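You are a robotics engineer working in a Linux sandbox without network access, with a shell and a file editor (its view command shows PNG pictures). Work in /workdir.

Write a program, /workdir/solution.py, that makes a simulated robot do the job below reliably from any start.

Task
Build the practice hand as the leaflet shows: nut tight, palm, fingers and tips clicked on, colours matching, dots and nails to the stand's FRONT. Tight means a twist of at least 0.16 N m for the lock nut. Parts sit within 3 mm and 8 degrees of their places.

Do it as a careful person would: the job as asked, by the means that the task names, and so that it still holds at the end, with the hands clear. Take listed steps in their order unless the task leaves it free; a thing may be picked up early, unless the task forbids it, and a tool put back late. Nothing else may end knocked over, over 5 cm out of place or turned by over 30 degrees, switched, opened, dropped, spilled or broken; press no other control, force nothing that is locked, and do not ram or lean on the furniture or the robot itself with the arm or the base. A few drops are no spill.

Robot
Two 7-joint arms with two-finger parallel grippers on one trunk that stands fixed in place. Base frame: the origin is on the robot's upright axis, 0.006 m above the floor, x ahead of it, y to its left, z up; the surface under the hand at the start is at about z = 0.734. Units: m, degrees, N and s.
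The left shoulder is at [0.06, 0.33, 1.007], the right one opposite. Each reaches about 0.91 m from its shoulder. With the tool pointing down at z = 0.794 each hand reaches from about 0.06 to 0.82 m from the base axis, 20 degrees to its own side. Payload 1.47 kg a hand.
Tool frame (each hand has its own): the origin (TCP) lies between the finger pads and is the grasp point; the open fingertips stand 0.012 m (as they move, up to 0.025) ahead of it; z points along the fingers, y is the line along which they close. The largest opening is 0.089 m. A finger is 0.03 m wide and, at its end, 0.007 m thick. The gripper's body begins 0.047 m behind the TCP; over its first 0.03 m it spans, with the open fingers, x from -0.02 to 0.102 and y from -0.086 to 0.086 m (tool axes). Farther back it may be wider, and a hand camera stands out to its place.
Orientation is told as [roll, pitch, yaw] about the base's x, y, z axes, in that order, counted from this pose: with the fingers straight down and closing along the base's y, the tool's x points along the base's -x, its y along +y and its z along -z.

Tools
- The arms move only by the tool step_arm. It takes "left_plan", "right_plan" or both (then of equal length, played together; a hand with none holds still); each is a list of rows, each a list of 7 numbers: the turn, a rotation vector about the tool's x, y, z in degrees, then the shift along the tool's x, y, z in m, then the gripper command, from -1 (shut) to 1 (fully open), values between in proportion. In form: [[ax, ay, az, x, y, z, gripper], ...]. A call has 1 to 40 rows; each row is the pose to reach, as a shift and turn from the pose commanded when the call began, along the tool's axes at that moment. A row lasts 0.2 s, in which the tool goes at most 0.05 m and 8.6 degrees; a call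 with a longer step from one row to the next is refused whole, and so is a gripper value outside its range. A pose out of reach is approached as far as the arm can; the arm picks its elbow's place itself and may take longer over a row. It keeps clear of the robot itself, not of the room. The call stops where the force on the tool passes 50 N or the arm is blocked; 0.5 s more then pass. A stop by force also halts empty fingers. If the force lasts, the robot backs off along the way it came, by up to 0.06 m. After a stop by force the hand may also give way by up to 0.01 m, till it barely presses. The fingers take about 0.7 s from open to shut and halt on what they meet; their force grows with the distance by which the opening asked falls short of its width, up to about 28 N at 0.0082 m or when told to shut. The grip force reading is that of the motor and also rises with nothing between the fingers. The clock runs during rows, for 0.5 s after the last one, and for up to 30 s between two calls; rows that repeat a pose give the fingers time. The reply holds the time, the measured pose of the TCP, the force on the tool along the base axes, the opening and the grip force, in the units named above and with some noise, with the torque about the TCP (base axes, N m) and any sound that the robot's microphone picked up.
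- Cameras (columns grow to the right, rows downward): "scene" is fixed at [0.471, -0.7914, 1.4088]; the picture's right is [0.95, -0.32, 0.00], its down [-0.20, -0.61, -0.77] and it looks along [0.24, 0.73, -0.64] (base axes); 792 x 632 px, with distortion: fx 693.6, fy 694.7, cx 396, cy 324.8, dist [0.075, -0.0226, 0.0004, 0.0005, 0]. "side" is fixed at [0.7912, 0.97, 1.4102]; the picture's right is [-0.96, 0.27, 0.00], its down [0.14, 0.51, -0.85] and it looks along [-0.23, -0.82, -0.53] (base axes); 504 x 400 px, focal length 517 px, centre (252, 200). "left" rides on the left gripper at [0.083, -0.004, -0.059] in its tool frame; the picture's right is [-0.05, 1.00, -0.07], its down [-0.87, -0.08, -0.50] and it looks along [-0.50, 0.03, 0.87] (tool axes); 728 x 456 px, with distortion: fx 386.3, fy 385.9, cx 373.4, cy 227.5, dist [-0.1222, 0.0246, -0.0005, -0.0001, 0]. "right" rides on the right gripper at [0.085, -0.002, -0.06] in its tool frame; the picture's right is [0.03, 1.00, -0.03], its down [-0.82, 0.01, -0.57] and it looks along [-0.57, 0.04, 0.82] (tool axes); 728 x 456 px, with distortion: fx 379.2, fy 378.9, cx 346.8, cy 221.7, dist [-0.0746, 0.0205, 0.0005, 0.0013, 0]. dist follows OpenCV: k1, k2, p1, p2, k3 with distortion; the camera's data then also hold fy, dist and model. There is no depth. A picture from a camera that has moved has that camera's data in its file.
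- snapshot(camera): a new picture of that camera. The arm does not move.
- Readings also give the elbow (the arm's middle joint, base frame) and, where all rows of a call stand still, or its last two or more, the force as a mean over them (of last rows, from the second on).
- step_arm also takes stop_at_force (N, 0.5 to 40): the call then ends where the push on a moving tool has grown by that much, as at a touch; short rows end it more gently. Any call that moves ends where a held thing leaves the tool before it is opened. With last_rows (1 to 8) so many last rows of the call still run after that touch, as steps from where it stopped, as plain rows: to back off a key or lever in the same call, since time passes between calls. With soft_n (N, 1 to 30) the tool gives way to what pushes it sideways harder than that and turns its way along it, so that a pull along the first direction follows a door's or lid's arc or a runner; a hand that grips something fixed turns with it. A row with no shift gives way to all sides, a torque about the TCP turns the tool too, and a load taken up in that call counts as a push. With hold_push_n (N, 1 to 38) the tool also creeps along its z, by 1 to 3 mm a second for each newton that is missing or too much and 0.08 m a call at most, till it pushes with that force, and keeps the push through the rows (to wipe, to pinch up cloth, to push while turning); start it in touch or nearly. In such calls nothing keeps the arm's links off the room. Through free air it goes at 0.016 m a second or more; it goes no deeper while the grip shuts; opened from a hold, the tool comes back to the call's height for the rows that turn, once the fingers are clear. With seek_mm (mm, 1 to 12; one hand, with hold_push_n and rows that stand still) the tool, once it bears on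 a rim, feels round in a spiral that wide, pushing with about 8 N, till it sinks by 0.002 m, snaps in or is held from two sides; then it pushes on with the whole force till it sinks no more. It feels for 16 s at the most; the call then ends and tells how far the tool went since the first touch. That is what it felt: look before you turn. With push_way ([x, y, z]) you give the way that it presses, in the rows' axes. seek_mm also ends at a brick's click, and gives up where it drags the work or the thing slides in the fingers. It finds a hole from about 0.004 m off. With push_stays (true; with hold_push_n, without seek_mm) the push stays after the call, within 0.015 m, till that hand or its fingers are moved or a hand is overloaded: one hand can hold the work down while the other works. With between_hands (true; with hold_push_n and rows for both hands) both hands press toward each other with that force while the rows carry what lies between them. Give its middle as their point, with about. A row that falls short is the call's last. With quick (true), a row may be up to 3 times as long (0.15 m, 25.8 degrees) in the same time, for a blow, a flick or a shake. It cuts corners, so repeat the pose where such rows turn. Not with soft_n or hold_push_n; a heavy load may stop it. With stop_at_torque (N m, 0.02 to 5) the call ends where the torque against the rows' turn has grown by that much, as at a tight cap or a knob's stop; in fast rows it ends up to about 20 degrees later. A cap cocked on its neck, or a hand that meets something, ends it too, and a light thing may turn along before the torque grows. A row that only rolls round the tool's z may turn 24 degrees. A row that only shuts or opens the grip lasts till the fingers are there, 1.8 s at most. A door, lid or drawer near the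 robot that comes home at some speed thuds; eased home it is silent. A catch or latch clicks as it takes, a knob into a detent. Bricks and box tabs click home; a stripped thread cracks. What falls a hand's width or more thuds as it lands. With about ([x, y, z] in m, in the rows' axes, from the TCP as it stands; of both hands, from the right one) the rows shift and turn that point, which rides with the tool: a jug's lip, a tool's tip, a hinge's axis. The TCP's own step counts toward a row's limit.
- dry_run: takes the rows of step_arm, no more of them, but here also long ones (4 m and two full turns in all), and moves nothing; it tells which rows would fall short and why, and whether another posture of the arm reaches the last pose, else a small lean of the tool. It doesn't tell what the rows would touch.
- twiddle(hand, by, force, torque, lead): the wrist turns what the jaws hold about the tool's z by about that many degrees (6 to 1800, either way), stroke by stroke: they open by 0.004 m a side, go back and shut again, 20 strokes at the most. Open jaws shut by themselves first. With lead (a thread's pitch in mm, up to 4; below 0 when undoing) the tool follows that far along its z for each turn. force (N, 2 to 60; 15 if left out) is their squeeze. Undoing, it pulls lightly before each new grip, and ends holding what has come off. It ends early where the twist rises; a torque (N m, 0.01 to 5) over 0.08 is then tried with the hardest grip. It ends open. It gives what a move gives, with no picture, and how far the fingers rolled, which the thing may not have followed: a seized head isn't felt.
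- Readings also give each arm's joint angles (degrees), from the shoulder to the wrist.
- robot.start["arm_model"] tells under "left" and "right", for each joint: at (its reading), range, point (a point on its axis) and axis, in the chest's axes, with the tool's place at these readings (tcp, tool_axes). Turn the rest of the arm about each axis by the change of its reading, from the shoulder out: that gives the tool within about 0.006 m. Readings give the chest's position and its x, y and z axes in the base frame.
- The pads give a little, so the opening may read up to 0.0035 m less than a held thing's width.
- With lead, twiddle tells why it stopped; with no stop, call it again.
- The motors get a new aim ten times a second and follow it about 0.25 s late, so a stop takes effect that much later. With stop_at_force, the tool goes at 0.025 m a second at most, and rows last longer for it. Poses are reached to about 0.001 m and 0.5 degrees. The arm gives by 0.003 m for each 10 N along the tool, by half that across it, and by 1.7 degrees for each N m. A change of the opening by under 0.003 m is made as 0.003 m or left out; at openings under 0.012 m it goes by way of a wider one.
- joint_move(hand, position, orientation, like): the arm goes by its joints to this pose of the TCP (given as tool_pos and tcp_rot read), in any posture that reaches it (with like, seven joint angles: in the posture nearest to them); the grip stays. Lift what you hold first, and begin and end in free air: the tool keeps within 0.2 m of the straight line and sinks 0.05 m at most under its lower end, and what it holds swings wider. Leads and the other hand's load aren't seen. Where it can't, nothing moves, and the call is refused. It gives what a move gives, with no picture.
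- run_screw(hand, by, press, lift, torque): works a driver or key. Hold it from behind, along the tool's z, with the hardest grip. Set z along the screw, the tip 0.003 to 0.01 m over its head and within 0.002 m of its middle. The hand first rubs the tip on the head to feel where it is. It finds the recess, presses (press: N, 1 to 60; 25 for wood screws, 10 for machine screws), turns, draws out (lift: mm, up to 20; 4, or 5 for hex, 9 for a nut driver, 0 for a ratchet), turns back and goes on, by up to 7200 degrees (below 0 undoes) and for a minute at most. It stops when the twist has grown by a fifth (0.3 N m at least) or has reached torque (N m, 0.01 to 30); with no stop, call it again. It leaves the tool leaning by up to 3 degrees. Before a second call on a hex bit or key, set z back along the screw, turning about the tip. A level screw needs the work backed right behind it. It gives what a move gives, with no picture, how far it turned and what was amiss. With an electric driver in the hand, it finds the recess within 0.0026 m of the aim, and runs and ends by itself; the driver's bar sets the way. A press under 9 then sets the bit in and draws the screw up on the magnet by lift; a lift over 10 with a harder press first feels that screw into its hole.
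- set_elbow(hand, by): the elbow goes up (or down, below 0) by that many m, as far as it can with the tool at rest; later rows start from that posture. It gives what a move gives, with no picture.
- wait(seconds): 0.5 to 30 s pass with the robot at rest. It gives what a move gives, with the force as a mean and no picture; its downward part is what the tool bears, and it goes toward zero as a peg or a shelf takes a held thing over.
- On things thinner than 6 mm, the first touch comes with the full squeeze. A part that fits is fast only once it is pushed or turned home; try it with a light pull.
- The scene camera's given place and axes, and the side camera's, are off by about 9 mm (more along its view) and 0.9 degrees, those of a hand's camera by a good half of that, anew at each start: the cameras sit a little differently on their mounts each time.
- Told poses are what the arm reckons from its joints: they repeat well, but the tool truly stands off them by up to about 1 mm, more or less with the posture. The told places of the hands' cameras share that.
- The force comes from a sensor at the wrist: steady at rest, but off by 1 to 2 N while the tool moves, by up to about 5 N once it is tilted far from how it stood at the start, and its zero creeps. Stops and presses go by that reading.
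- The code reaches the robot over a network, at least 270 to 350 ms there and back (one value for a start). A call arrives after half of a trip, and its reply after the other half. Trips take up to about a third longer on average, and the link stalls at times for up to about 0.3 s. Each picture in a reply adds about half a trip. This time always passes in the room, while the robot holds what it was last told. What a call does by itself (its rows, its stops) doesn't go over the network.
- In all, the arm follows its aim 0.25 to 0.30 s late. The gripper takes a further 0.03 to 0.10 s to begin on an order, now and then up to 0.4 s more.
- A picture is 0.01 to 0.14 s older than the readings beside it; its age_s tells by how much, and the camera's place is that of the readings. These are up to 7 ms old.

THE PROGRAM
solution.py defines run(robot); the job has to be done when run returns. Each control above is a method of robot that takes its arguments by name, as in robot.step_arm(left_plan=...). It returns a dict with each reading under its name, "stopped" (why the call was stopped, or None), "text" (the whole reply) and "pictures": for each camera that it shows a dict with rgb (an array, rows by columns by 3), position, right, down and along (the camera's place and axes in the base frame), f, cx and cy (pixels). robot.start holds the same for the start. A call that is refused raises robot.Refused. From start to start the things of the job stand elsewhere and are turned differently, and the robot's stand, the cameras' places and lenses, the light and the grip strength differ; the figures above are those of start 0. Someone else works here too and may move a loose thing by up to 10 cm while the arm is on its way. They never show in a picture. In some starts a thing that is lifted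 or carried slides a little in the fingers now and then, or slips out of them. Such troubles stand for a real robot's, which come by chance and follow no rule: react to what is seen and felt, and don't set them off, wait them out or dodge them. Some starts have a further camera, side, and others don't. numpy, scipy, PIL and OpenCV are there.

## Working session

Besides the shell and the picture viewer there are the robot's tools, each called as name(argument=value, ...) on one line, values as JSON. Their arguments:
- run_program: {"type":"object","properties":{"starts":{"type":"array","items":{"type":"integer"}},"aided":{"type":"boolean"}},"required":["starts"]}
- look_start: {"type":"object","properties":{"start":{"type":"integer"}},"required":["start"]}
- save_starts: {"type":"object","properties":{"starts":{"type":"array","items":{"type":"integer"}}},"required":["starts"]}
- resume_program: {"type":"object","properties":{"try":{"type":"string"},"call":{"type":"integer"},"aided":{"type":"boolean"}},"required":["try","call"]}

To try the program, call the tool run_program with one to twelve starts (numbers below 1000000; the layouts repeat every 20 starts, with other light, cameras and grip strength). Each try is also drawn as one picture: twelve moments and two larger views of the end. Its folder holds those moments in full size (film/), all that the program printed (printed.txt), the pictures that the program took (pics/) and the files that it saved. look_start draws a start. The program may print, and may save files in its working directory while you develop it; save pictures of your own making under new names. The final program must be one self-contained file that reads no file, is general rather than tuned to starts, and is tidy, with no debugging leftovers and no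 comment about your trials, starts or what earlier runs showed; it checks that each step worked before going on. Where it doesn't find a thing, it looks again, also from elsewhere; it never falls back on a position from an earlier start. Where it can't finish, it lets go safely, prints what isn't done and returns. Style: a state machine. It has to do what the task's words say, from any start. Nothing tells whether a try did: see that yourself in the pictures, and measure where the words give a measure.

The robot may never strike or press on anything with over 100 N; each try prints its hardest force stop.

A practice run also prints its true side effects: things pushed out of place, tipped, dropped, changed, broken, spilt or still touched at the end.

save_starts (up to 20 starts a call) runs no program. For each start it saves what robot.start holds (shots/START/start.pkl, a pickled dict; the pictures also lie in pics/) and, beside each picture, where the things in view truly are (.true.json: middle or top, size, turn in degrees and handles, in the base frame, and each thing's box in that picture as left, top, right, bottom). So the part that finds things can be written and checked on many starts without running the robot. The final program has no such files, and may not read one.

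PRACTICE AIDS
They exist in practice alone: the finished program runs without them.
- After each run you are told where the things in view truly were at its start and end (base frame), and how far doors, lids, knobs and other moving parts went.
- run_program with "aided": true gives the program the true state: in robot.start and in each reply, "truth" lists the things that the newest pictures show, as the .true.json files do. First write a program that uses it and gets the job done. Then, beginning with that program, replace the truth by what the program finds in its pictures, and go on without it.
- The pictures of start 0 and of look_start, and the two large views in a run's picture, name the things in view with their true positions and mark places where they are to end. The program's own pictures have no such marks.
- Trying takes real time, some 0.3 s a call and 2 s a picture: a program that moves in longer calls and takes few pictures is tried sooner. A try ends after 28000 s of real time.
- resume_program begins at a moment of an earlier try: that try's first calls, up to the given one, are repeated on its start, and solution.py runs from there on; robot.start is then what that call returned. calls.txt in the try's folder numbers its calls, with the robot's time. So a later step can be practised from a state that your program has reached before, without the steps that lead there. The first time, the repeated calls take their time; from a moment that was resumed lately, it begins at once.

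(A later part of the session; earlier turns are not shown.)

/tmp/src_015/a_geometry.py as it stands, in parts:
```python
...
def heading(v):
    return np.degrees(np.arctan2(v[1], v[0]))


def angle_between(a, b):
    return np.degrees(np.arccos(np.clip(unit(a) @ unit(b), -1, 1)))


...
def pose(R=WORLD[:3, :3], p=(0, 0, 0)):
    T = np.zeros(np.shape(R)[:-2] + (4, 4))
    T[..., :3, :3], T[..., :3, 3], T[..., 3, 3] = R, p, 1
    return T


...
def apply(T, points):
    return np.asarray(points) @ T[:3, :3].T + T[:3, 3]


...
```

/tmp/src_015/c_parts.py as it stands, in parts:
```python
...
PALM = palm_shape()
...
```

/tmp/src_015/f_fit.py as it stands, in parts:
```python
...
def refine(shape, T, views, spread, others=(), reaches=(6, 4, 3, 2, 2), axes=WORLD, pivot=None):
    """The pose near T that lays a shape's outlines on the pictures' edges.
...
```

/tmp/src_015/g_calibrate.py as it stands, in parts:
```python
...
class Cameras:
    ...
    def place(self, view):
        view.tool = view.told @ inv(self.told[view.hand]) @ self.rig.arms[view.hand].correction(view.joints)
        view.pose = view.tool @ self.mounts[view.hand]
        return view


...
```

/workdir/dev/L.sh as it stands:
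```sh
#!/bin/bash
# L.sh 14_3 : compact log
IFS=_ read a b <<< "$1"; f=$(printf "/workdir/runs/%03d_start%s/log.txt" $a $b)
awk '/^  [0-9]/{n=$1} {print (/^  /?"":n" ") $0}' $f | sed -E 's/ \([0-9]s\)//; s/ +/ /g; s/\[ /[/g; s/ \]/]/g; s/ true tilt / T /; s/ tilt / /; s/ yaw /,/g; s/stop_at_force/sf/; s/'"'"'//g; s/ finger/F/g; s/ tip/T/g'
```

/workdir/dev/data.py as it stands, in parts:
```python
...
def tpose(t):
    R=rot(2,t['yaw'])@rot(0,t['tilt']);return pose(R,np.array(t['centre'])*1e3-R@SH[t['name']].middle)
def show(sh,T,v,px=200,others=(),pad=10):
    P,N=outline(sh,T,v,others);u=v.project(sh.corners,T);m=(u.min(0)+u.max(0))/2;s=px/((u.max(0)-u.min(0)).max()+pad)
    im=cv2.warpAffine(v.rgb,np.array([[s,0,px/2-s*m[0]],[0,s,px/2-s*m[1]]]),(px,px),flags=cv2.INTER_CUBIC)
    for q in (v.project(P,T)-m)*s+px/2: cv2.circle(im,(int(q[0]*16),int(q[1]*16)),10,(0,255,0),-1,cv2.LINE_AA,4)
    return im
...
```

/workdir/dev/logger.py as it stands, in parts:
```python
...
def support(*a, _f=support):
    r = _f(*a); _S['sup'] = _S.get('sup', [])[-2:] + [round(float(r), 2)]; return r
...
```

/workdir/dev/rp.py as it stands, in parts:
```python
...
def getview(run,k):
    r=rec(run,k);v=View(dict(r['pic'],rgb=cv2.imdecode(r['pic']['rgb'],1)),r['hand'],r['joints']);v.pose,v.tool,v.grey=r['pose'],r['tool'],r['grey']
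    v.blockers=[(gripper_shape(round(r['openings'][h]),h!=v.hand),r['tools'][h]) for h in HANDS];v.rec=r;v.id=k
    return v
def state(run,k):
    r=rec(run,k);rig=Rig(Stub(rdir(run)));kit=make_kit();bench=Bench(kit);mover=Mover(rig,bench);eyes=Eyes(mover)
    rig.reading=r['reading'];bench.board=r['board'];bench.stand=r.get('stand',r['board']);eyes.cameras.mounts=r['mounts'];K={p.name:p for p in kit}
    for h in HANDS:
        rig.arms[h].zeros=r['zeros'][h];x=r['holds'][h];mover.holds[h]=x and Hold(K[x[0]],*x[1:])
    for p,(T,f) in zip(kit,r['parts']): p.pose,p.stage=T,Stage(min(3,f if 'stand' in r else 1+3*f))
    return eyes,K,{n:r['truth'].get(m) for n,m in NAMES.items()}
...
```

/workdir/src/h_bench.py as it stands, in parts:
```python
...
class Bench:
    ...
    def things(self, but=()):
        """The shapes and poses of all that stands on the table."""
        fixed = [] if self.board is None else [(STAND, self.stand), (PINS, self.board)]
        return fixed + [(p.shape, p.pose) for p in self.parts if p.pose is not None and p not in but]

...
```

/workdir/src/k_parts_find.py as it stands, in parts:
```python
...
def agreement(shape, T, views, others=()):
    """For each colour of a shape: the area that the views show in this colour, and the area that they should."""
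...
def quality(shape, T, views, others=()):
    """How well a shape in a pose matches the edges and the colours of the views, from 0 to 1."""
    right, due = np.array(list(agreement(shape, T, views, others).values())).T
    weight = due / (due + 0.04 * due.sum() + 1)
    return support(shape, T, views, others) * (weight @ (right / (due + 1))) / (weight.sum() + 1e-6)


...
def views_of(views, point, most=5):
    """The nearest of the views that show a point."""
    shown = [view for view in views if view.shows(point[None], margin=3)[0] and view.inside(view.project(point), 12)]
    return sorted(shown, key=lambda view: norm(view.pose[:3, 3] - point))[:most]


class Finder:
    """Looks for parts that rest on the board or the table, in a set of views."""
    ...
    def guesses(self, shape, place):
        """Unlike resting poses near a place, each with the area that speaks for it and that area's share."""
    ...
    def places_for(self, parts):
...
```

run_program(starts=[2,3,5,6,7,8,13,16], aided=true)

```text
start 2: the program ran to its end; ended at 509 s after 295 calls; force stops 0; side effects: none; picture: runs/016_start2/film.png
truly, at the start (base frame, m): wrist collar middle [0.623, 0.362, 0.754], turned -85.0 degrees; wrist sleeve middle [0.827, 0.026, 0.773], turned 8.0 degrees; lock nut middle [0.581, 0.464, 0.753], turned 24.0 degrees; practice palm middle [0.75, 0.026, 0.798], turned -85.0 degrees; practice thumb middle [0.786, 0.394, 0.757], turned -55.0 degrees; practice index finger middle [0.678, 0.54, 0.756], turned 104.0 degrees; practice middle finger middle [0.705, 0.321, 0.779], turned 19.0 degrees; practice ring finger middle [0.683, 0.484, 0.776], turned -153.0 degrees; practice little finger middle [0.686, 0.363, 0.769], turned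 -24.0 degrees; red nail fingertip middle [0.694, 0.018, 0.757], turned 79.0 degrees; pink nail fingertip middle [0.695, -0.127, 0.755], turned 168.0 degrees; purple nail fingertip middle [0.558, 0.107, 0.756], turned 50.0 degrees; teal nail fingertip middle [0.661, -0.049, 0.755], turned -61.0 degrees; yellow nail fingertip middle [0.655, 0.02, 0.754], turned 98.0 degrees; practice hand stand middle [0.674, 0.194, 0.801], turned -85.0 degrees; practice hand board middle [0.684, 0.194, 0.747], turned -85.0 degrees
truly, at the end (base frame, m): wrist collar middle [0.623, 0.362, 0.754], turned -85.0 degrees; wrist sleeve middle [0.827, 0.026, 0.773], turned 8.0 degrees; lock nut middle [0.581, 0.464, 0.753], turned 24.0 degrees; practice palm middle [0.673, 0.207, 0.891], turned 96.0 degrees; practice thumb middle [0.595, 0.286, 0.767], turned 160.0 degrees; practice index finger middle [0.678, 0.54, 0.756], turned 104.0 degrees; practice middle finger middle [0.705, 0.321, 0.779], turned 19.0 degrees; practice ring finger middle [0.683, 0.484, 0.776], turned -153.0 degrees; practice little finger middle [0.686, 0.363, 0.769], turned -24.0 degrees; red nail fingertip middle [0.694, 0.018, 0.757], turned 79.0 degrees; pink nail fingertip middle [0.695, -0.127, 0.755], turned 168.0 degrees; purple nail fingertip middle [0.558, 0.107, 0.756], turned 50.0 degrees; teal nail fingertip middle [0.661, -0.049, 0.755], turned -61.0 degrees; yellow nail fingertip middle [0.655, 0.02, 0.754], turned 98.0 degrees; guest towel middle [0.674, -0.389, 0.76], its own corners [[0.625, -0.345, 0.742], [0.69, -0.402, 0.745], [0.761, -0.481, 0.745], [0.715, -0.279, 0.745]], 35% lying open; practice hand stand middle [0.674, 0.194, 0.801], turned -85.0 degrees
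set_down: the thumb finger slipped out of the jaws
pick: the jaws missed the thumb finger
pick: the jaws missed the thumb finger
pick: the jaws missed the thumb finger
Not done: collar, sleeve, nut, thumb finger, index finger, middle finger, ring finger, little finger, thumb tip, index tip, middle tip, ring tip, little tip

start 3: the program ran to its end; ended at 890 s after 521 calls; force stops 0; side effects: none; picture: runs/016_start3/film.png
truly, at the start (base frame, m): wrist collar middle [0.523, 0.268, 0.745], turned -135.0 degrees; wrist sleeve middle [0.712, -0.279, 0.768], turned -12.0 degrees; lock nut middle [0.603, 0.334, 0.748], turned 132.0 degrees; practice palm middle [0.765, -0.107, 0.793], turned -86.0 degrees; practice thumb middle [0.682, 0.325, 0.752], turned 31.0 degrees; practice index finger middle [0.703, 0.384, 0.769], turned -57.0 degrees; practice middle finger middle [0.723, 0.188, 0.774], turned 128.0 degrees; practice ring finger middle [0.714, 0.339, 0.771], turned -62.0 degrees; practice little finger middle [0.711, 0.226, 0.763], turned -58.0 degrees; red nail fingertip middle [0.553, -0.149, 0.743], turned -89.0 degrees; pink nail fingertip middle [0.744, -0.32, 0.75], turned 113.0 degrees; purple nail fingertip middle [0.588, -0.085, 0.75], turned 165.0 degrees; teal nail fingertip middle [0.606, -0.343, 0.747], turned -149.0 degrees; yellow nail fingertip middle [0.843, -0.081, 0.749], turned 85.0 degrees; staff t-shirt middle [0.672, 0.61, 0.784], its own corners (two of the hem, then the upper outer ends) [[0.708, 0.712, 0.74], [0.692, 0.679, 0.739], [0.625, 0.704, 0.769], [0.64, 0.705, 0.742]], the middle of its top edge [0.654, 0.55, 0.816], 12% lying open; wash tub middle [0.666, 0.607, 0.774], turned 4.0 degrees
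truly, at the end (base frame, m): wrist collar middle [0.522, 0.268, 0.745], turned -135.0 degrees; wrist sleeve middle [0.712, -0.279, 0.768], turned -12.0 degrees; lock nut middle [0.603, 0.334, 0.748], turned 132.0 degrees; practice palm middle [0.694, 0.049, 0.885], turned -86.0 degrees; practice thumb middle [0.697, 0.001, 0.898], turned -86.0 degrees; practice index finger middle [0.703, 0.384, 0.769], turned -57.0 degrees; practice middle finger middle [0.723, 0.189, 0.774], turned 128.0 degrees; practice ring finger middle [0.692, 0.074, 0.953], turned -87.0 degrees; practice little finger middle [0.711, 0.226, 0.763], turned -58.0 degrees; red nail fingertip middle [0.697, 0.001, 0.925], turned -86.0 degrees; pink nail fingertip middle [0.744, -0.32, 0.75], turned 113.0 degrees; purple nail fingertip middle [0.588, -0.085, 0.75], turned 165.0 degrees; teal nail fingertip middle [0.691, 0.074, 0.99], turned -86.0 degrees; yellow nail fingertip middle [0.843, -0.081, 0.749], turned 85.0 degrees; guest towel middle [0.679, -0.52, 0.755], its own corners [[0.631, -0.475, 0.737], [0.695, -0.534, 0.74], [0.764, -0.614, 0.74], [0.723, -0.411, 0.739]], 35% lying open; staff t-shirt middle [0.672, 0.61, 0.784], its own corners (two of the hem, then the upper outer ends) [[0.708, 0.712, 0.74], [0.692, 0.679, 0.739], [0.625, 0.704, 0.769], [0.64, 0.705, 0.742]], the middle of its top edge [0.654, 0.55, 0.816], 12% lying open
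Not done: collar, sleeve, nut, index finger, middle finger, little finger, index tip, middle tip, little tip

start 5: the program ran to its end; ended at 786 s after 456 calls; force stops 0; side effects: none; picture: runs/016_start5/film.png
truly, at the start (base frame, m): wrist collar middle [0.535, 0.234, 0.755], turned -74.0 degrees; wrist sleeve middle [0.741, -0.242, 0.777], turned -115.0 degrees; lock nut middle [0.593, 0.38, 0.757], turned 112.0 degrees; practice palm middle [0.766, -0.038, 0.802], turned -85.0 degrees; practice thumb middle [0.658, 0.305, 0.761], turned -60.0 degrees; practice index finger middle [0.687, 0.464, 0.779], turned -135.0 degrees; practice middle finger middle [0.717, 0.259, 0.76], turned 123.0 degrees; practice ring finger middle [0.687, 0.41, 0.76], turned -178.0 degrees; practice little finger middle [0.705, 0.291, 0.773], turned 41.0 degrees; red nail fingertip middle [0.611, -0.082, 0.76], turned 1.0 degrees; pink nail fingertip middle [0.6, -0.185, 0.759], turned 94.0 degrees; purple nail fingertip middle [0.634, -0.023, 0.759], turned -110.0 degrees; teal nail fingertip middle [0.612, -0.29, 0.751], turned 46.0 degrees; yellow nail fingertip middle [0.554, -0.072, 0.75], turned 119.0 degrees; staff t-shirt middle [0.655, 0.677, 0.793], its own corners (two of the hem, then the upper outer ends) [[0.689, 0.78, 0.749], [0.673, 0.746, 0.749], [0.606, 0.77, 0.778], [0.621, 0.771, 0.751]], the middle of its top edge [0.639, 0.617, 0.826], 12% lying open
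truly, at the end (base frame, m): wrist collar middle [0.535, 0.234, 0.755], turned -74.0 degrees; wrist sleeve middle [0.741, -0.242, 0.777], turned -115.0 degrees; lock nut middle [0.593, 0.38, 0.757], turned 112.0 degrees; practice palm middle [0.691, 0.116, 0.894], turned -85.0 degrees; practice thumb middle [0.696, 0.069, 0.907], turned -85.0 degrees; practice index finger middle [0.687, 0.464, 0.779], turned -135.0 degrees; practice middle finger middle [0.717, 0.259, 0.76], turned 123.0 degrees; practice ring finger middle [0.618, 0.264, 0.78], turned 22.0 degrees; practice little finger middle [0.705, 0.291, 0.773], turned 41.0 degrees; red nail fingertip middle [0.695, 0.069, 0.935], turned -86.0 degrees; pink nail fingertip middle [0.6, -0.185, 0.759], turned 94.0 degrees; purple nail fingertip middle [0.634, -0.023, 0.759], turned -110.0 degrees; teal nail fingertip middle [0.612, -0.29, 0.751], turned 46.0 degrees; yellow nail fingertip middle [0.554, -0.072, 0.75], turned 119.0 degrees; guest towel middle [0.69, -0.453, 0.764], its own corners [[0.642, -0.409, 0.746], [0.707, -0.466, 0.749], [0.778, -0.545, 0.749], [0.732, -0.342, 0.748]], 35% lying open
set_down: the thumb finger slipped out of the jaws
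pick: the ring finger slipped out of the jaws
locate: the ring finger is not where it seemed to be
locate: the ring finger is not where it seemed to be
locate: the ring finger is not where it seemed to be
Not done: collar, sleeve, nut, index finger, middle finger, ring finger, little finger, index tip, middle tip, ring tip, little tip

start 6: the program ran to its end; ended at 1143 s after 682 calls; force stops 0; side effects: none; picture: runs/016_start6/film.png
truly, at the start (base frame, m): wrist collar middle [0.859, 0.123, 0.748], turned 63.0 degrees; wrist sleeve middle [0.647, -0.113, 0.767], turned 70.0 degrees; lock nut middle [0.676, 0.351, 0.747], turned 75.0 degrees; practice palm middle [0.741, -0.081, 0.756], turned 51.0 degrees; practice thumb middle [0.784, 0.301, 0.751], turned 5.0 degrees; practice index finger middle [0.755, 0.414, 0.769], turned -86.0 degrees; practice middle finger middle [0.749, 0.189, 0.773], turned 154.0 degrees; practice ring finger middle [0.746, 0.351, 0.77], turned -169.0 degrees; practice little finger middle [0.748, 0.259, 0.763], turned -1.0 degrees; red nail fingertip middle [0.694, -0.344, 0.742], turned 95.0 degrees; pink nail fingertip middle [0.781, -0.277, 0.749], turned 2.0 degrees; purple nail fingertip middle [0.587, -0.006, 0.746], turned 95.0 degrees; teal nail fingertip middle [0.582, -0.286, 0.741], turned 176.0 degrees; yellow nail fingertip middle [0.627, -0.218, 0.748], turned -35.0 degrees; guest towel middle [0.685, -0.498, 0.754], its own corners [[0.64, -0.451, 0.736], [0.701, -0.512, 0.739], [0.766, -0.596, 0.739], [0.734, -0.391, 0.739]], 35% lying open; practice hand stand middle [0.724, 0.083, 0.795], turned -89.0 degrees
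truly, at the end (base frame, m): wrist collar middle [0.859, 0.123, 0.748], turned 63.0 degrees; wrist sleeve middle [0.638, -0.142, 0.767], turned 70.0 degrees; lock nut middle [0.676, 0.351, 0.747], turned 75.0 degrees; practice palm middle [0.724, 0.07, 0.885], turned -88.0 degrees; practice thumb middle [0.726, 0.022, 0.897], turned -89.0 degrees; practice index finger middle [0.755, 0.414, 0.769], turned -86.0 degrees; practice middle finger middle [0.749, 0.189, 0.773], turned 154.0 degrees; practice ring finger middle [0.723, 0.095, 0.953], turned -87.0 degrees; practice little finger middle [0.748, 0.259, 0.763], turned -1.0 degrees; red nail fingertip middle [0.725, 0.022, 0.924], turned -88.0 degrees; pink nail fingertip middle [0.781, -0.277, 0.749], turned 2.0 degrees; purple nail fingertip middle [0.587, -0.006, 0.746], turned 95.0 degrees; teal nail fingertip middle [0.582, -0.286, 0.741], turned 176.0 degrees; yellow nail fingertip middle [0.627, -0.218, 0.748], turned -35.0 degrees; guest towel middle [0.685, -0.498, 0.754], its own corners [[0.64, -0.451, 0.736], [0.701, -0.512, 0.739], [0.766, -0.596, 0.739], [0.734, -0.391, 0.739]], 35% lying open
locate: the thumb tip is not where it seemed to be
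Not done: collar, sleeve, nut, index finger, middle finger, little finger, index tip, middle tip, ring tip, little tip

start 7: the program ran to its end; ended at 337 s after 193 calls; force stops 0; side effects: none; picture: runs/016_start7/film.png
truly, at the start (base frame, m): wrist collar middle [0.555, 0.314, 0.755], turned -12.0 degrees; wrist sleeve middle [0.711, -0.167, 0.778], turned -32.0 degrees; lock nut middle [0.645, 0.337, 0.758], turned -28.0 degrees; practice palm middle [0.79, -0.147, 0.769], turned -131.0 degrees; practice thumb middle [0.594, 0.192, 0.762], turned 112.0 degrees; practice index finger middle [0.731, 0.387, 0.76], turned -46.0 degrees; practice middle finger middle [0.75, 0.148, 0.784], turned -7.0 degrees; practice ring finger middle [0.733, 0.33, 0.781], turned 33.0 degrees; practice little finger middle [0.747, 0.232, 0.759], turned -77.0 degrees; red nail fingertip middle [0.597, -0.242, 0.757], turned 70.0 degrees; pink nail fingertip middle [0.666, -0.371, 0.752], turned 22.0 degrees; purple nail fingertip middle [0.709, -0.084, 0.76], turned -161.0 degrees; teal nail fingertip middle [0.657, -0.152, 0.76], turned -73.0 degrees; yellow nail fingertip middle [0.73, -0.331, 0.759], turned -110.0 degrees
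truly, at the end (base frame, m): wrist collar middle [0.555, 0.314, 0.755], turned -12.0 degrees; wrist sleeve middle [0.711, -0.167, 0.778], turned -32.0 degrees; lock nut middle [0.645, 0.337, 0.758], turned -28.0 degrees; practice palm middle [0.773, -0.246, 0.766], turned -163.0 degrees; practice thumb middle [0.594, 0.192, 0.762], turned 112.0 degrees; practice index finger middle [0.731, 0.387, 0.76], turned -46.0 degrees; practice middle finger middle [0.75, 0.148, 0.784], turned -7.0 degrees; practice ring finger middle [0.733, 0.33, 0.781], turned 33.0 degrees; practice little finger middle [0.747, 0.232, 0.759], turned -77.0 degrees; red nail fingertip middle [0.597, -0.242, 0.757], turned 70.0 degrees; pink nail fingertip middle [0.666, -0.371, 0.752], turned 22.0 degrees; purple nail fingertip middle [0.709, -0.084, 0.76], turned -161.0 degrees; teal nail fingertip middle [0.657, -0.152, 0.76], turned -73.0 degrees; yellow nail fingertip middle [0.73, -0.331, 0.759], turned -110.0 degrees; guest towel middle [0.701, -0.535, 0.765], its own corners [[0.654, -0.49, 0.746], [0.717, -0.549, 0.75], [0.785, -0.63, 0.749], [0.746, -0.426, 0.749]], 35% lying open; staff t-shirt middle [0.707, 0.596, 0.793], its own corners (two of the hem, then the upper outer ends) [[0.745, 0.697, 0.749], [0.728, 0.664, 0.749], [0.662, 0.69, 0.779], [0.677, 0.691, 0.752]], the middle of its top edge [0.689, 0.536, 0.826], 12% lying open
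pick: the jaws missed the palm
pick: the jaws missed the palm
pick: the palm slipped out of the jaws
pick: the jaws missed the palm
Not done: collar, sleeve, nut, palm, thumb finger, index finger, middle finger, ring finger, little finger, thumb tip, index tip, middle tip, ring tip, little tip

start 8: the program ran to its end; ended at 933 s after 540 calls; force stops 0; side effects: none; picture: runs/016_start8/film.png
truly, at the start (base frame, m): wrist collar middle [0.628, 0.309, 0.764], turned -75.0 degrees; wrist sleeve middle [0.725, -0.216, 0.783], turned -177.0 degrees; lock nut middle [0.58, 0.377, 0.763], turned 125.0 degrees; practice palm middle [0.713, -0.032, 0.773], turned -12.0 degrees; practice thumb middle [0.739, 0.33, 0.767], turned 106.0 degrees; practice index finger middle [0.674, 0.446, 0.784], turned 49.0 degrees; practice middle finger middle [0.708, 0.258, 0.765], turned -86.0 degrees; practice ring finger middle [0.687, 0.403, 0.786], turned 69.0 degrees; practice little finger middle [0.698, 0.293, 0.778], turned -59.0 degrees; red nail fingertip middle [0.679, -0.156, 0.766], turned 19.0 degrees; pink nail fingertip middle [0.587, -0.083, 0.765], turned -40.0 degrees; purple nail fingertip middle [0.559, 0.04, 0.765], turned -114.0 degrees; teal nail fingertip middle [0.841, -0.071, 0.765], turned 158.0 degrees; yellow nail fingertip middle [0.706, -0.272, 0.76], turned -74.0 degrees; staff t-shirt middle [0.637, 0.672, 0.798], its own corners (two of the hem, then the upper outer ends) [[0.67, 0.775, 0.754], [0.654, 0.741, 0.754], [0.587, 0.765, 0.784], [0.602, 0.766, 0.756]], the middle of its top edge [0.621, 0.612, 0.831], 12% lying open; wash tub middle [0.631, 0.668, 0.789], turned 6.0 degrees
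truly, at the end (base frame, m): wrist collar middle [0.627, 0.309, 0.764], turned -75.0 degrees; wrist sleeve middle [0.725, -0.216, 0.783], turned -177.0 degrees; lock nut middle [0.579, 0.377, 0.763], turned 125.0 degrees; practice palm middle [0.676, 0.111, 0.9], turned -84.0 degrees; practice thumb middle [0.681, 0.064, 0.913], turned -83.0 degrees; practice index finger middle [0.673, 0.446, 0.784], turned 49.0 degrees; practice middle finger middle [0.707, 0.258, 0.765], turned -86.0 degrees; practice ring finger middle [0.673, 0.137, 0.968], turned -84.0 degrees; practice little finger middle [0.697, 0.293, 0.778], turned -59.0 degrees; red nail fingertip middle [0.68, 0.064, 0.94], turned -80.0 degrees; pink nail fingertip middle [0.586, -0.083, 0.765], turned -40.0 degrees; purple nail fingertip middle [0.559, 0.04, 0.765], turned -114.0 degrees; teal nail fingertip middle [0.672, 0.137, 1.005], turned -83.0 degrees; yellow nail fingertip middle [0.706, -0.272, 0.76], turned -69.0 degrees; guest towel middle [0.678, -0.458, 0.769], its own corners [[0.63, -0.414, 0.751], [0.695, -0.47, 0.755], [0.767, -0.549, 0.754], [0.719, -0.347, 0.754]], 35% lying open; staff t-shirt middle [0.637, 0.672, 0.798], its own corners (two of the hem, then the upper outer ends) [[0.67, 0.775, 0.754], [0.654, 0.741, 0.754], [0.587, 0.765, 0.784], [0.602, 0.766, 0.756]], the middle of its top edge [0.621, 0.612, 0.831], 12% lying open
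Not done: collar, sleeve, nut, index finger, middle finger, little finger, index tip, middle tip, little tip

start 13: the program ran to its end; ended at 1032 s after 573 calls; force stops 0; side effects: none; picture: runs/016_start13/film.png
truly, at the start (base frame, m): wrist collar middle [0.553, 0.237, 0.753], turned -178.0 degrees; wrist sleeve middle [0.592, -0.065, 0.772], turned 110.0 degrees; lock nut middle [0.605, 0.42, 0.752], turned -136.0 degrees; practice palm middle [0.75, -0.036, 0.797], turned -88.0 degrees; practice thumb middle [0.802, 0.306, 0.756], turned -5.0 degrees; practice index finger middle [0.708, 0.467, 0.773], turned -1.0 degrees; practice middle finger middle [0.718, 0.247, 0.778], turned 108.0 degrees; practice ring finger middle [0.711, 0.412, 0.775], turned -61.0 degrees; practice little finger middle [0.698, 0.282, 0.753], turned 83.0 degrees; red nail fingertip middle [0.648, -0.292, 0.746], turned 124.0 degrees; pink nail fingertip middle [0.836, -0.034, 0.754], turned 10.0 degrees; purple nail fingertip middle [0.571, 0.009, 0.754], turned 24.0 degrees; teal nail fingertip middle [0.692, -0.152, 0.753], turned 129.0 degrees; yellow nail fingertip middle [0.757, -0.241, 0.752], turned -105.0 degrees; practice hand stand middle [0.683, 0.135, 0.8], turned -88.0 degrees; practice hand board middle [0.693, 0.136, 0.745], turned -88.0 degrees
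truly, at the end (base frame, m): wrist collar middle [0.553, 0.238, 0.753], turned -178.0 degrees; wrist sleeve middle [0.592, -0.065, 0.772], turned 110.0 degrees; lock nut middle [0.605, 0.42, 0.752], turned -136.0 degrees; practice palm middle [0.683, 0.122, 0.889], turned -87.0 degrees; practice thumb middle [0.685, 0.074, 0.901], turned -89.0 degrees; practice index finger middle [0.708, 0.467, 0.773], turned -1.0 degrees; practice middle finger middle [0.718, 0.247, 0.778], turned 108.0 degrees; practice ring finger middle [0.682, 0.147, 0.957], turned -88.0 degrees; practice little finger middle [0.698, 0.282, 0.753], turned 83.0 degrees; red nail fingertip middle [0.685, 0.074, 0.929], turned -88.0 degrees; pink nail fingertip middle [0.835, -0.034, 0.754], turned 10.0 degrees; purple nail fingertip middle [0.571, 0.009, 0.754], turned 24.0 degrees; teal nail fingertip middle [0.681, 0.147, 0.994], turned -88.0 degrees; yellow nail fingertip middle [0.757, -0.241, 0.752], turned -105.0 degrees; guest towel middle [0.654, -0.447, 0.758], its own corners [[0.608, -0.401, 0.74], [0.67, -0.46, 0.744], [0.737, -0.543, 0.743], [0.701, -0.338, 0.743]], 35% lying open
pick: the thumb finger is no longer where it was
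locate: the ring finger is not where it seemed to be
Not done: collar, sleeve, nut, index finger, middle finger, little finger, index tip, middle tip, little tip

start 16: the program ran to its end; ended at 777 s after 453 calls; force stops 0; side effects: none; picture: runs/016_start16/film.png
truly, at the start (base frame, m): wrist collar middle [0.58, 0.204, 0.747], turned 162.0 degrees; wrist sleeve middle [0.586, -0.057, 0.762], turned -124.0 degrees; lock nut middle [0.648, 0.402, 0.75], turned 12.0 degrees; practice palm middle [0.804, -0.033, 0.795], turned -80.0 degrees; practice thumb middle [0.582, 0.342, 0.746], turned 66.0 degrees; practice index finger middle [0.761, 0.469, 0.771], turned -1.0 degrees; practice middle finger middle [0.77, 0.25, 0.776], turned 178.0 degrees; practice ring finger middle [0.762, 0.428, 0.773], turned 41.0 degrees; practice little finger middle [0.768, 0.305, 0.765], turned 118.0 degrees; red nail fingertip middle [0.74, -0.179, 0.753], turned 9.0 degrees; pink nail fingertip middle [0.578, -0.124, 0.744], turned 34.0 degrees; purple nail fingertip middle [0.613, 0.068, 0.752], turned -156.0 degrees; teal nail fingertip middle [0.846, -0.066, 0.751], turned -176.0 degrees; yellow nail fingertip middle [0.749, -0.222, 0.75], turned -146.0 degrees; guest towel middle [0.704, -0.444, 0.756], its own corners [[0.658, -0.397, 0.738], [0.72, -0.457, 0.742], [0.787, -0.54, 0.741], [0.751, -0.335, 0.741]], 35% lying open; practice hand stand middle [0.734, 0.138, 0.798], turned -88.0 degrees
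truly, at the end (base frame, m): wrist collar middle [0.574, 0.205, 0.747], turned 163.0 degrees; wrist sleeve middle [0.58, -0.057, 0.762], turned -125.0 degrees; lock nut middle [0.645, 0.403, 0.75], turned 11.0 degrees; practice palm middle [0.728, 0.124, 0.887], turned -87.0 degrees; practice thumb middle [0.73, 0.077, 0.899], turned -88.0 degrees; practice index finger middle [0.759, 0.468, 0.771], turned -2.0 degrees; practice middle finger middle [0.765, 0.248, 0.776], turned 178.0 degrees; practice ring finger middle [0.76, 0.426, 0.773], turned 40.0 degrees; practice little finger middle [0.763, 0.303, 0.765], turned 117.0 degrees; red nail fingertip middle [0.728, 0.078, 0.928], turned -88.0 degrees; pink nail fingertip middle [0.578, -0.124, 0.744], turned 34.0 degrees; purple nail fingertip middle [0.605, 0.069, 0.752], turned -157.0 degrees; teal nail fingertip middle [0.835, -0.069, 0.751], turned -177.0 degrees; yellow nail fingertip middle [0.737, -0.223, 0.75], turned -147.0 degrees; guest towel middle [0.704, -0.444, 0.756], its own corners [[0.658, -0.397, 0.738], [0.72, -0.457, 0.742], [0.787, -0.54, 0.741], [0.751, -0.335, 0.741]], 35% lying open
locate: the ring finger is not where it seemed to be
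locate: the ring finger is not where it seemed to be
locate: the ring finger is not where it seemed to be
locate: the ring finger is not where it seemed to be
Not done: collar, sleeve, nut, index finger, middle finger, ring finger, little finger, thumb tip, index tip, middle tip, ring tip, little tip
```

```bash
cd /workdir; for s in 3 8 13; do echo "=== $s"; dev/L.sh 16_$s | grep -E "weak|slide_on|CLICK|release|on_seat|!!|press" | cut -c1-150; done
```

```text
=== 3
 weak False
99 release palm
144 slide_on palm k0 False off [-1.9 0.1 18.2]
151 slide_on palm k0 True off [-3. -0.9 1.5]
153 bear 21 load [1.5 0.9 19.5] turned [0.2 0. -0.1] off [-2.6 -0.8 0.5] CLICK
154 release palm clicks 1 off [-2.6 -0.8 0.5]
158 on_seat palm q0.74 [0.2 -0.4 0.3] [-0.1 0.1 0.3] SEAT [694.6 48.9 885.2] 0.0,-86.1 | err [0.6 0.9 0.2] T 0,-86.0
187 release thumbF
220 release thumbF
264 slide_on thumbF k0 True off [-0.2 0.8 1.9]
269 bear 26 load [0.4 -3.9 24.] turned [-0. 0.1 -0.1] off [0.2 0.6 0.3] CLICK
270 release thumbF clicks 1 off [0.2 0.7 0.4]
274 on_seat thumbF q0.73 [-0. -0.6 0.3] [-0.9 -0. -0.2] SEAT [697.8 1.8 897.7] 0.0,-85.7 | err [0.8 0.8 -0.3] T 0,-86.0
310 release thumbT
359 slide_on thumbT k0 True off [0.3 -0.2 4.8]
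362 bear 26 load [3.2 -4.6 20.5] turned [0.2 0.2 -0.2] off [-0. -0. -0.2] CLICK
363 release thumbT clicks 1 off [-0.2 -0. -0.1]
367 on_seat thumbT q0.72 [-0. -0.2 -0.8] [-1.1 -0.4 -0.5] SEAT [697.3 1.7 924.9] 0.0,-85.8 | err [0.3 0.7 -0.1] T 0,-86.0
411 slide_on ringF k0 True off [0.1 -0.1 1.6]
413 bear 16 load [0.8 1. 13.8] turned [0.1 0.3 0.] off [-0. -0. 0.3] CLICK
414 release ringF clicks 1 off [-0. 0. 0.3]
418 on_seat ringF q0.70 [0.1 -1.3 -0.] [-1.4 -0.1 -0.9] SEAT [692.5 73.8 953.2] 0.0,-85.8 | err [0.5 -0.2 0.2] T 0,-87.0
454 release ringT
507 slide_on ringT k0 True off [-1. 0.2 4.9]
510 bear 26 load [2.7 0.4 19.3] turned [0.3 0.3 0.3] off [-0.9 -0. -0.8] CLICK
511 release ringT clicks 1 off [-0.9 -0.1 -0.8]
515 on_seat ringT q0.72 [0.1 -0.3 0.] [0.4 0.1 -2.4] SEAT [692. 74. 989.9] 0.0,-85.7 | err [1. 0. -0.1] T 0,-86.0
=== 8
 weak False
104 release palm
129 slide_on palm k0 True off [-0.2 -0.1 0.9]
132 bear 21 load [0.6 0.5 21.] turned [-0.1 -0. 0.2] off [-0.2 -0.1 -0.1] CLICK
133 release palm clicks 1 off [-0.3 -0.3 -0.1]
137 on_seat palm q0.83 [0.1 0. -0.2] [0.1 -0.1 -0.] SEAT [675.9 110.6 900.2] 0.0,-84.4 | err [-0.1 -0.4 0.2] T 0,-84.0
175 release thumbF
220 slide_on thumbF k0 True off [-0.3 -0.2 1.9]
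224 bear 26 load [1.9 -4.3 25.1] turned [0.2 0. -0.2] off [-0.1 -0.1 0.6] CLICK
225 release thumbF clicks 1 off [-0.1 0. 0.7]
229 on_seat thumbF q0.66 [0. -0.2 0.2] [-0.1 -0.1 0.8] SEAT [681.1 63.8 912.7] 0.0,-83.9 | err [0.1 -0.2 -0.3] T 0,-83.0
267 release thumbT
329 slide_on thumbT k0 True off [0.2 0.3 3.7]
331 bear 26 load [4.7 -4.8 20.6] turned [0.1 0.1 -0.] off [0.1 0.2 -0.3] CLICK
332 release thumbT clicks 1 off [-0. 0.3 -0.3]
336 on_seat thumbT q0.62 [-0.2 0.5 -0.2] [0.5 0.2 1.8] SEAT [680.4 63.4 939.9] 0.0,-84.2 | err [0.4 -0.6 -0.1] T 0,-80.0
391 slide_on ringF k0 True off [0. -0. 1.4]
394 bear 21 load [1.2 -0.2 19.4] turned [-0. 0.3 -0.2] off [0.2 0.3 -0.] CLICK
395 release ringF clicks 1 off [0.2 0.3 -0.]
399 on_seat ringF q0.79 [0.1 0.1 0.] [-0.1 -0.2 1.5] SEAT [672.7 135.5 968.2] 0.0,-84.0 | err [-0.3 -1.5 0.2] T 0,-84.0
435 release ringT
472 release ringT
525 slide_on ringT k0 True off [-0. -0.1 4.2]
527 bear 21 load [2.8 -0.2 15.7] turned [0.1 0.3 0.1] off [0. -0.2 0.] CLICK
528 release ringT clicks 1 off [0.1 -0.2 0.]
532 on_seat ringT q0.71 [-0. -0.1 -0.3] [-1.2 -0.5 0.8] SEAT [672.3 135.7 1004.9] 0.0,-83.8 | err [0.3 -1.3 -0.1] T 1,-83.0
=== 13
 weak False
111 slide_on palm k0 True off [-0.9 0.1 1.1]
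118 bear 36 load [-0.9 0.9 35.7] turned [0.1 0.2 -0.] off [-0.6 0.2 -0.3] CLICK
119 release palm clicks 1 off [-0.6 0.2 -0.3]
123 on_seat palm q0.82 [-0.2 -0.4 -0.4] [0.1 -0. 0.2] SEAT [684.1 120.8 888.9] 0.0,-87.5 | err [1.1 -1.2 -0.1] T 0,-87.0
160 release thumbF
183 !! pick [thumbF] n183: the thumbF is no longer where it was
233 slide_on thumbF k0 True off [0.1 -0. 1.5]
238 bear 31 load [0.3 -3.8 29.3] turned [0.3 0.2 0.] off [-0. 0.4 -2.3] CLICK
239 release thumbF clicks 1 off [-0. 0.4 -2.2]
243 on_seat thumbF q0.79 [0. 0.4 0.2] [0.5 -0.4 -0.7] SEAT [685.5 73.5 901.4] 0.0,-87.7 | err [0.5 -0.5 0.4] T 0,-89.0
278 release thumbT
312 release thumbT
347 release thumbT
401 slide_on thumbT k0 True off [-0. 0.1 4.6]
402 bear 21 load [0.8 -3.5 15.7] turned [0.1 0.2 -0.] off [-0.1 0.1 0.6] CLICK
403 release thumbT clicks 1 off [-0.2 0.1 0.6]
407 on_seat thumbT q0.64 [-0.1 -0.1 -0.2] [-1. 0.1 -2.] SEAT [685. 73.5 928.6] 0.0,-87.9 | err [-0. -0.5 -0.4] T 0,-88.0
421 !! locate [ringF] n421: the ringF is not where it seemed to be
463 slide_on ringF k0 True off [-0.3 0. 1.3]
465 bear 16 load [0.2 1.2 14.3] turned [0.1 -0.1 0.1] off [-0.5 0.2 -0.] CLICK
466 release ringF clicks 1 off [-0.5 0.2 -0.]
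470 on_seat ringF q0.73 [0.2 0.7 -0.4] [1.4 -0.4 -0.1] SEAT [682.8 146. 956.9] 0.0,-87.7 | err [0.8 -1. -0.1] T 0,-88.0
502 release ringT
558 slide_on ringT k0 True off [0.6 0.4 5.]
561 bear 26 load [2. 0.2 20.] turned [0. 0.4 -0.2] off [0.6 0.1 -0.3] CLICK
562 release ringT clicks 1 off [0.6 0.2 -0.3]
566 on_seat ringT q0.71 [0.1 -0.1 -0.2] [0.1 -0.3 -1.9] SEAT [681.9 145.8 993.6] 0.0,-87.3 | err [0.9 -1.2 -0.4] T 0,-88.0
```

```bash
cd /workdir; dev/L.sh 16_2 | grep -v "^ " | cut -c1-170
```

```text
72 survey (40s) board [674.6 193.4 747.6] -84.7 missing []
83 inspect palm [747.8 53. 798.2] 0.2,95.1 | err [-2.2 27. 0.2] T 0,-85.0
83 plan palm: left merit 1.04 th20 ph0 w35.6 cost 4.6 to [674.6 193.4 839.8] seats=True 
83 pick palm
89 confirm palm q0.59 [747.4 53.3 798.2] 0.1,95.0 | err [-2.6 27.3 0.2] T 0,-85.0
94 sight_held q0.62 [747.1 53.6 838.2] 0.2,95.5 | err [-1.9 27.6 -0.8] T 0,-85.0 inhand [-18.6 -0.8 66.5]
94 put_on left
101 sight_held q0.61 [676.1 180.4 921.2] 0.3,-85.2 | err [2.1 -27.6 -0.8] T 0,95.0 inhand [-18.9 -0.4 68.3]
110 track s[0.71, 0.71, 0.71] [674.6 193.2] -84.7 true [674. 194.] -85.0
110 sight_held q0.37 [675.6 180.1 914.5] 0.3,-84.7 | err [2.6 -27.9 0.5] T 0,96.0 inhand [-19. -0.8 67.3]
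110 aim 2 [675.2 188.2 910.] move [0.4 -0.3 -23.2] turn [0.1 -0.3 0.1]
113 track s[0.72, 0.72, 0.72] [674.6 193.2] -84.7 true [674. 194.] -85.0
113 sight_held q0.35 [675.6 179.5 910.] 0.3,-84.7 | err [2.6 -27.5 -0.] T 0,96.0 inhand [-18.7 -0.9 67.5]
113 aim 2 [675.1 188. 909.8] move [0.5 0.1 -19.1] turn [-0.1 -0.3 0.]
116 bear 6 load [0.4 0.1 0.1] turned [0.1 0.3 -0.] off [-1.6 0.1 3.3]
116 slide_on palm k0 True off [-1.6 0.1 3.3]
117 bear 6 load [2.7 -0.3 3.7] turned [0.1 0.5 -0.1] off [-1.2 0.4 0.9]
118 bear 11 load [2.6 0. 11.4] turned [-0.1 0.6 -0.1] off [-1.2 0.2 0.7]
119 bear 16 load [0.7 -0.7 15.8] turned [-0. 0.4 0.1] off [-1.1 0.3 0.6]
120 bear 21 load [-0.3 -0.7 21.7] turned [0. -0.1 0.3] off [-0.5 0. 0.1]
121 bear 26 load [0.1 0.8 24.8] turned [0.1 0. -0.2] off [-0.6 0.3 -0.5] CLICK
122 release palm clicks 1 off [-0.7 0.2 -0.5]
126 track s[0.78, 0.78, 0.78] [674.7 193.2] -84.7 true [674. 194.] -85.0
126 on_seat palm q0.34 [0.2 -0.5 -0.5] [0. -0.1 0.1] SEAT [675.9 179.6 890.8] 0.0,-84.7 | err [2.9 -27.4 -0.2] T 0,96.0
142 inspect thumbF [786.4 393.8 757.7] 88.9,-55.1 | err [0.4 -0.2 0.7] T 89,-55.0
142 plan thumbF: left merit 0.95 th80 ph90 w21.0 cost 3.9 to [580.1 44. 747.6] seats=False 
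142 pick thumbF
151 confirm thumbF q0.71 [786.1 393.6 757.8] 89.1,-55.0 | err [0.1 -0.4 0.8] T 89,-55.0
156 sight_held q0.46 [785.2 394.4 798.1] 89.2,-55.2 | err [0.2 -0.6 0.1] T 89,-55.0 inhand [-20.2 -0.1 25.1]
156 set_down left
164 !! set_down [thumbF] n164: the thumbF slipped out of the jaws
164 withdraw left
165 withdraw right
177 search thumbF [593.3 18.9 757.3] 93.2,-28.5 | err [0.3 -0.1 -0.7] T 93,31.0
188 inspect thumbF [593.2 18.9 757.7] 93.0,31.7 | err [0.2 -0.1 -0.3] T 93,31.0
188 plan thumbF: right merit -0.07 th-40 ph-120 w20.6 cost 2.8 to [595.6 286.5 747.6] seats=False 
188 pick thumbF
197 confirm thumbF q0.87 [593.3 18.8 757.7] 93.0,31.5 | err [0.3 -0.2 -0.3] T 93,31.0
202 sight_held q0.23 [593.5 17.9 797.4] 93.1,31.7 | err [0.5 -0.1 -0.6] T 93,31.0 inhand [1.9 0.1 38.3]
202 set_down right
207 sight_held q0.11 [595.8 286.2 807.3] 1.0,157.0 | err [0.8 0.2 0.3] T 0,160.0 inhand [1.5 0.1 38.1]
209 release thumbF
228 inspect thumbF [595.5 285.7 766.9] 0.1,162.0 | err [0.5 -0.3 -0.1] T 0,160.0
228 plan thumbF: left merit 1.04 th-15 ph0 w19.5 cost -2.4 to [680.3 132.5 883.8] seats=True 
228 pick thumbF
237 confirm thumbF q0.66 [595.8 285.9 767.] 0.0,162.6 | err [0.8 -0.1 0.] T 0,160.0
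240 !! pick [thumbF] n240: the jaws missed the thumbF
240 withdraw left
241 withdraw right
253 inspect thumbF [595.5 285.5 767.2] 0.3,162.8 | err [0.5 -0.5 0.2] T 0,160.0
253 plan thumbF: left merit 1.08 th-15 ph0 w19.5 cost -2.6 to [680.3 132.5 883.8] seats=True 
253 pick thumbF
264 confirm thumbF q0.65 [595.9 285.7 767.2] 0.2,163.7 | err [0.9 -0.3 0.2] T 0,160.0
267 !! pick [thumbF] n267: the jaws missed the thumbF
267 withdraw left
268 withdraw right
280 inspect thumbF [595.5 285.5 767.2] 0.2,163.0 | err [0.5 -0.5 0.2] T 0,160.0
280 plan thumbF: left merit 1.09 th-15 ph0 w19.5 cost -2.6 to [680.3 132.5 883.8] seats=True 
280 pick thumbF
289 confirm thumbF q0.67 [595.8 286. 767.2] 0.1,163.6 | err [0.8 -0. 0.2] T 0,160.0
292 !! pick [thumbF] n292: the jaws missed the thumbF
292 withdraw left
293 withdraw right
```

```bash
cd /workdir; dev/L.sh 16_2 | awk '($1>=234 && $1<=241)||($1>=156&&$1<=165)' | cut -c1-170; cat dev/s1.py dev/i1.py; ls runs/016_start2/v00*
```

```text
 156 snap left
156 sight_held q0.46 [785.2 394.4 798.1] 89.2,-55.2 | err [0.2 -0.6 0.1] T 89,-55.0 inhand [-20.2 -0.1 25.1]
156 set_down left
 157 t275 joint l [780.6 390.6 938.9] F [-0.4 -0.3 -0.1] Tz0.00 w21.3 
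 158 t277 joint l [720.3 290.1 978.] F [-1.1 -0.1 0.1] Tz-0.10 w21.3 
 159 t278 joint l [656. 243.3 1069.8] F [0.4 -0.3 -0.1] Tz0.04 w21.3 
 160 t281 joint l [591.2 219.9 1145.8] F [-0.1 0. 0.3] Tz-0.01 w21.3 
 161 t282 joint l [625.6 114. 1034.] F [0.1 -0.4 -0.6] Tz0.06 w21.3 
 162 t284 joint l [601.8 45.2 905.9] F [0.2 -0.2 0.5] Tz0.02 w21.3 
 163 t286 joint l [560.5 50.5 812.] F [0.3 -0.2 0.8] Tz0.01 w0.0 {stopped: stopped: the held thing left the tool}
 164 t287 step_ l [560.5 50.5 812.] F [0.3 -0.2 0.8] Tz0.02 w20.9 
164 !! set_down [thumbF] n164: the thumbF slipped out of the jaws
164 withdraw left
 165 t291 step_ l [560.4 51. 877.6] F [-0.1 -0.3 0.4] Tz0.04 w20.9 {sf: 10} 
165 withdraw right
 234 t407 joint l [526. 485.5 1012.8] F [-0.8 0.5 0.8] Tz-0.07 w31.9 {differs: array([21., 0., -20., 0., -1., 0., 1.])}
 235 t409 joint l [604.6 281.9 828.1] F [-0.3 0.4 0.4] Tz0.02 w31.9 
 237 snap left
237 confirm thumbF q0.66 [595.8 285.9 767.] 0.0,162.6 | err [0.8 -0.1 0.] T 0,160.0
 238 t414 step_ l [598.9 285.6 800.1] F [0.2 1.5 0.4] Tz0.10 w31.9 {sf: 5.0} {stopped: row 9: touch}
 239 t415 step_ l [599. 285.1 800.5] F [1.3 1.8 0.] Tz0.17 w31.9 
 240 t417 step_ l [603.2 282.2 822.2] F [-0.4 0.5 0.9] Tz0.01 w31.9 {sf: 5.0} 
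240 !! pick [thumbF] n240: the jaws missed the thumbF
240 withdraw left
 241 t420 step_ l [602.9 281.9 879.1] F [-0.5 0.6 0.6] Tz0.01 w31.9 {sf: 10} 
241 withdraw right
from rp import *
def crop(v,things,c,half,px=420,draw=True):
    m=v.project(c);s=px/(2*half*v.focal[0]/norm(c-v.pose[:3,3]))
    im=cv2.warpAffine(v.rgb,np.array([[s,0,px/2-s*m[0]],[0,s,px/2-s*m[1]]]),(px,px),flags=cv2.INTER_CUBIC)
    for sh,T in things if draw else []:
        P,N=outline(sh,T,v,[t for t in things if t[0] is not sh])
        for q in (v.project(P,T)-m)*s+px/2: cv2.circle(im,(int(q[0]*16),int(q[1]*16)),14,(0,255,0),-1,cv2.LINE_AA,4)
    return im
if __name__=='__main__':
  ims=[]
  for a in sys.argv[1:]:
    run,k=a.split(':');k=int(k);eyes,K,TR=state(run,k);v=getview(run,k);held=eyes.held()
    ims.append(crop(v,held+eyes.bench.things(),held[0][1][:3,3]+5*Z,35,400))
  M(ims,min(4,len(ims)),sys.argv[1:])
from s1 import *
import re
def inspections(run):
    out=[];snaps=[]
    for l in open(rdir(run)+'/log.txt'):
        m=re.match(r'  (\d+) snap',l)
        if m: snaps.append(int(m.group(1)));continue
        if l.startswith('  ') or l.startswith('match'): continue
        m=re.match(r'inspect \(\d+s\) ([a-z ]+) \[',l) or re.match(r'!! locate \[([a-z ]+)\].*seemed',l)
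        if m and snaps: out.append((m.group(1),snaps[-4:]))
        snaps=[]
    return out
def redo(run,name,ks):
    eyes,K,TR=state(run,ks[-1]);views=[getview(run,k) for k in ks];p=K[name];T0=p.pose
    eyes.close_views=lambda *a,**k:views
    try: eyes.inspect(p)
    except Trouble as e: return eyes,p,None,views,TR[name],T0
    return eyes,p,p.pose,views,TR[name],T0
if __name__=='__main__':
  ims=[];lab=[]
  for run in sys.argv[1:]:
    for name,ks in inspections(run):
        if run=='14_3' and 800<ks[0]<1250: continue
        t=time.time();eyes,p,T,views,tr,T0=redo(run,name,ks)
        if T is None: print(run,ks,name,'none');continue
        ag=agreement(p.shape,T,views,eyes.bench.things([p]));c=([k for k in ag if k not in STRESS]+list(ag))[0]
        err=wrap(heading(T[:3,0])-tr['yaw'])
        print(run,ks,name,f"t{angle_between(T[:3,2],Z):.0f} e{err:.0f} q{eyes.match(p,views):.2f}",ag[c].round(),f'{time.time()-t:.1f}s', f"before {wrap(heading(T0[:3,0])-tr['yaw']):.0f}")
        if abs(err)>6 and p.shape.keyed: ims+=[show(p.shape,T,v,260) for v in views];lab+=[f'{run}:{k}' for k in ks]
  if ims: M(ims,6,lab)
runs/016_start2/v0013.pkl
runs/016_start2/v0018.pkl
runs/016_start2/v0021.pkl
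runs/016_start2/v0029.pkl
runs/016_start2/v0033.pkl
runs/016_start2/v0040.pkl
runs/016_start2/v0048.pkl
runs/016_start2/v0052.pkl
runs/016_start2/v0056.pkl
runs/016_start2/v0062.pkl
runs/016_start2/v0066.pkl
runs/016_start2/v0072.pkl
runs/016_start2/v0078.pkl
runs/016_start2/v0083.pkl
runs/016_start2/v0089.pkl
runs/016_start2/v0094.pkl
```

```bash
cd /workdir/dev; cat > /tmp/q.py <<'E'
from i1 import *
run='16_2'
eyes,K,TR=state(run,78);p=K['palm'];print('survey',p.centre,heading(p.pose[:3,0]),angle_between(p.pose[:3,2],Z))
sv=[getview(run,k) for k in ids(run)[:12]]
r=rec(run,78)
for v in sv: v.grey=r['greys'][v.hand]; eyes.cameras.place(v)
views=[getview(run,k) for k in (78,83)]
Tt=tpose(TR['palm']);Tw=p.pose;p.pose=None;oth=eyes.bench.things()
ims=[]
for T in (Tt,Tw):
    vs=views_of(sv,apply(T,PALM.middle))
    for V in (vs,views):
        T2=refine(PALM,T,V,(3,3,5,4,4,3),oth);print(apply(T2,PALM.middle),quality(PALM,T2,V,oth),support(PALM,T2,V,oth),{k:v.round().tolist() for k,v in agreement(PALM,T2,V,oth).items()})
    ims+=[show(PALM,T2,v,330,pad=60) for v in views+vs[:2]]
M(ims,4)
for q in K.values():
    if q.pose is not None and TR[q.name]: print(q.name,(q.centre-np.array(TR[q.name]['centre'])*1e3).round())
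f=Finder(eyes.bench,sv);f.things=[t for t in oth[:2]]
for pl in f.places_for([p]):
    print('place',pl,[(round(m),round(s,2),round(heading(T[:3,0])),round(angle_between(T[:3,2],Z))) for m,s,T in f.guesses(PALM,pl)[:6]])
E
timeout 200 python3 -c "exec(open('/tmp/q.py').read())"
```

```text
survey [750.19  25.58 798.45] -84.8087729085401 0.14583727349971035
[750.12  25.45 798.63] 0.7723553336777952 0.8646394204355702 {'skin': [11112.0, 11519.0], 'white': [793.0, 971.0], 'red': [36.0, 39.0], 'pink': [38.0, 39.0], 'purple': [31.0, 39.0], 'teal': [31.0, 38.0], 'yellow': [31.0, 38.0], 'hole': [0.0, 0.0]}
[750.31  25.71 798.14] 0.7662398790838633 0.8535746397518486 {'skin': [13028.0, 13489.0], 'white': [998.0, 1313.0], 'red': [48.0, 48.0], 'pink': [48.0, 48.0], 'purple': [48.0, 48.0], 'teal': [48.0, 48.0], 'yellow': [48.0, 48.0], 'hole': [0.0, 0.0]}
[750.11  25.45 798.63] 0.7716489184772433 0.8638058868988783 {'skin': [11113.0, 11519.0], 'white': [793.0, 971.0], 'red': [36.0, 39.0], 'pink': [38.0, 39.0], 'purple': [31.0, 39.0], 'teal': [31.0, 38.0], 'yellow': [31.0, 38.0], 'hole': [0.0, 0.0]}
[750.31  25.71 798.14] 0.7657942234201346 0.853691896069106 {'skin': [13028.0, 13489.0], 'white': [995.0, 1313.0], 'red': [48.0, 48.0], 'pink': [48.0, 48.0], 'purple': [48.0, 48.0], 'teal': [48.0, 48.0], 'yellow': [48.0, 48.0], 'hole': [0.0, 0.0]}
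collar [1. 0. 0.]
sleeve [ 1. -0.  1.]
nut [1. 0. 0.]
thumb finger [1. 0. 1.]
index finger [ 0.  0. -0.]
middle finger [1. 1. 1.]
ring finger [1. 1. 0.]
little finger [ 1. -0. -0.]
thumb tip [ 1. -1.  0.]
index tip [ 1. -1.  1.]
middle tip [ 0.  0. -1.]
ring tip [ 1. -0.  0.]
little tip [1. 0. 1.]
place [752.59  35.96 747.62] [(2427, np.float64(0.72), -90, 0), (2282, np.float64(0.71), 90, 0), (2627, np.float64(0.38), 15, 93), (2378, np.float64(0.36), 165, 93), (2338, np.float64(0.33), -105, 93), (2154, np.float64(0.32), 90, 93)]
place [823.96  24.55 747.62] [(2545, np.float64(0.39), 120, 93), (2584, np.float64(0.38), 15, 93), (2423, np.float64(0.38), -15, 93), (2576, np.float64(0.36), -60, 93), (2388, np.float64(0.35), -150, 93), (2077, np.float64(0.32), 165, 93)]
place [671.88 534.62 747.62] [(96, np.float64(0.04), -135, 0), (29, np.float64(0.01), 60, 0), (-51, np.float64(-0.02), 105, 0), (-51, np.float64(-0.02), 15, 0), (-53, np.float64(-0.02), -90, 0), (-356, np.float64(-0.09), -45, 0)]
place [787.38 394.75 747.62] [(287, np.float64(0.07), 45, 0), (272, np.float64(0.06), 90, 0), (101, np.float64(0.03), 180, 0), (109, np.float64(0.03), 135, 0), (70, np.float64(0.01), -90, 0), (-6, np.float64(-0.0), -135, 93)]
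```

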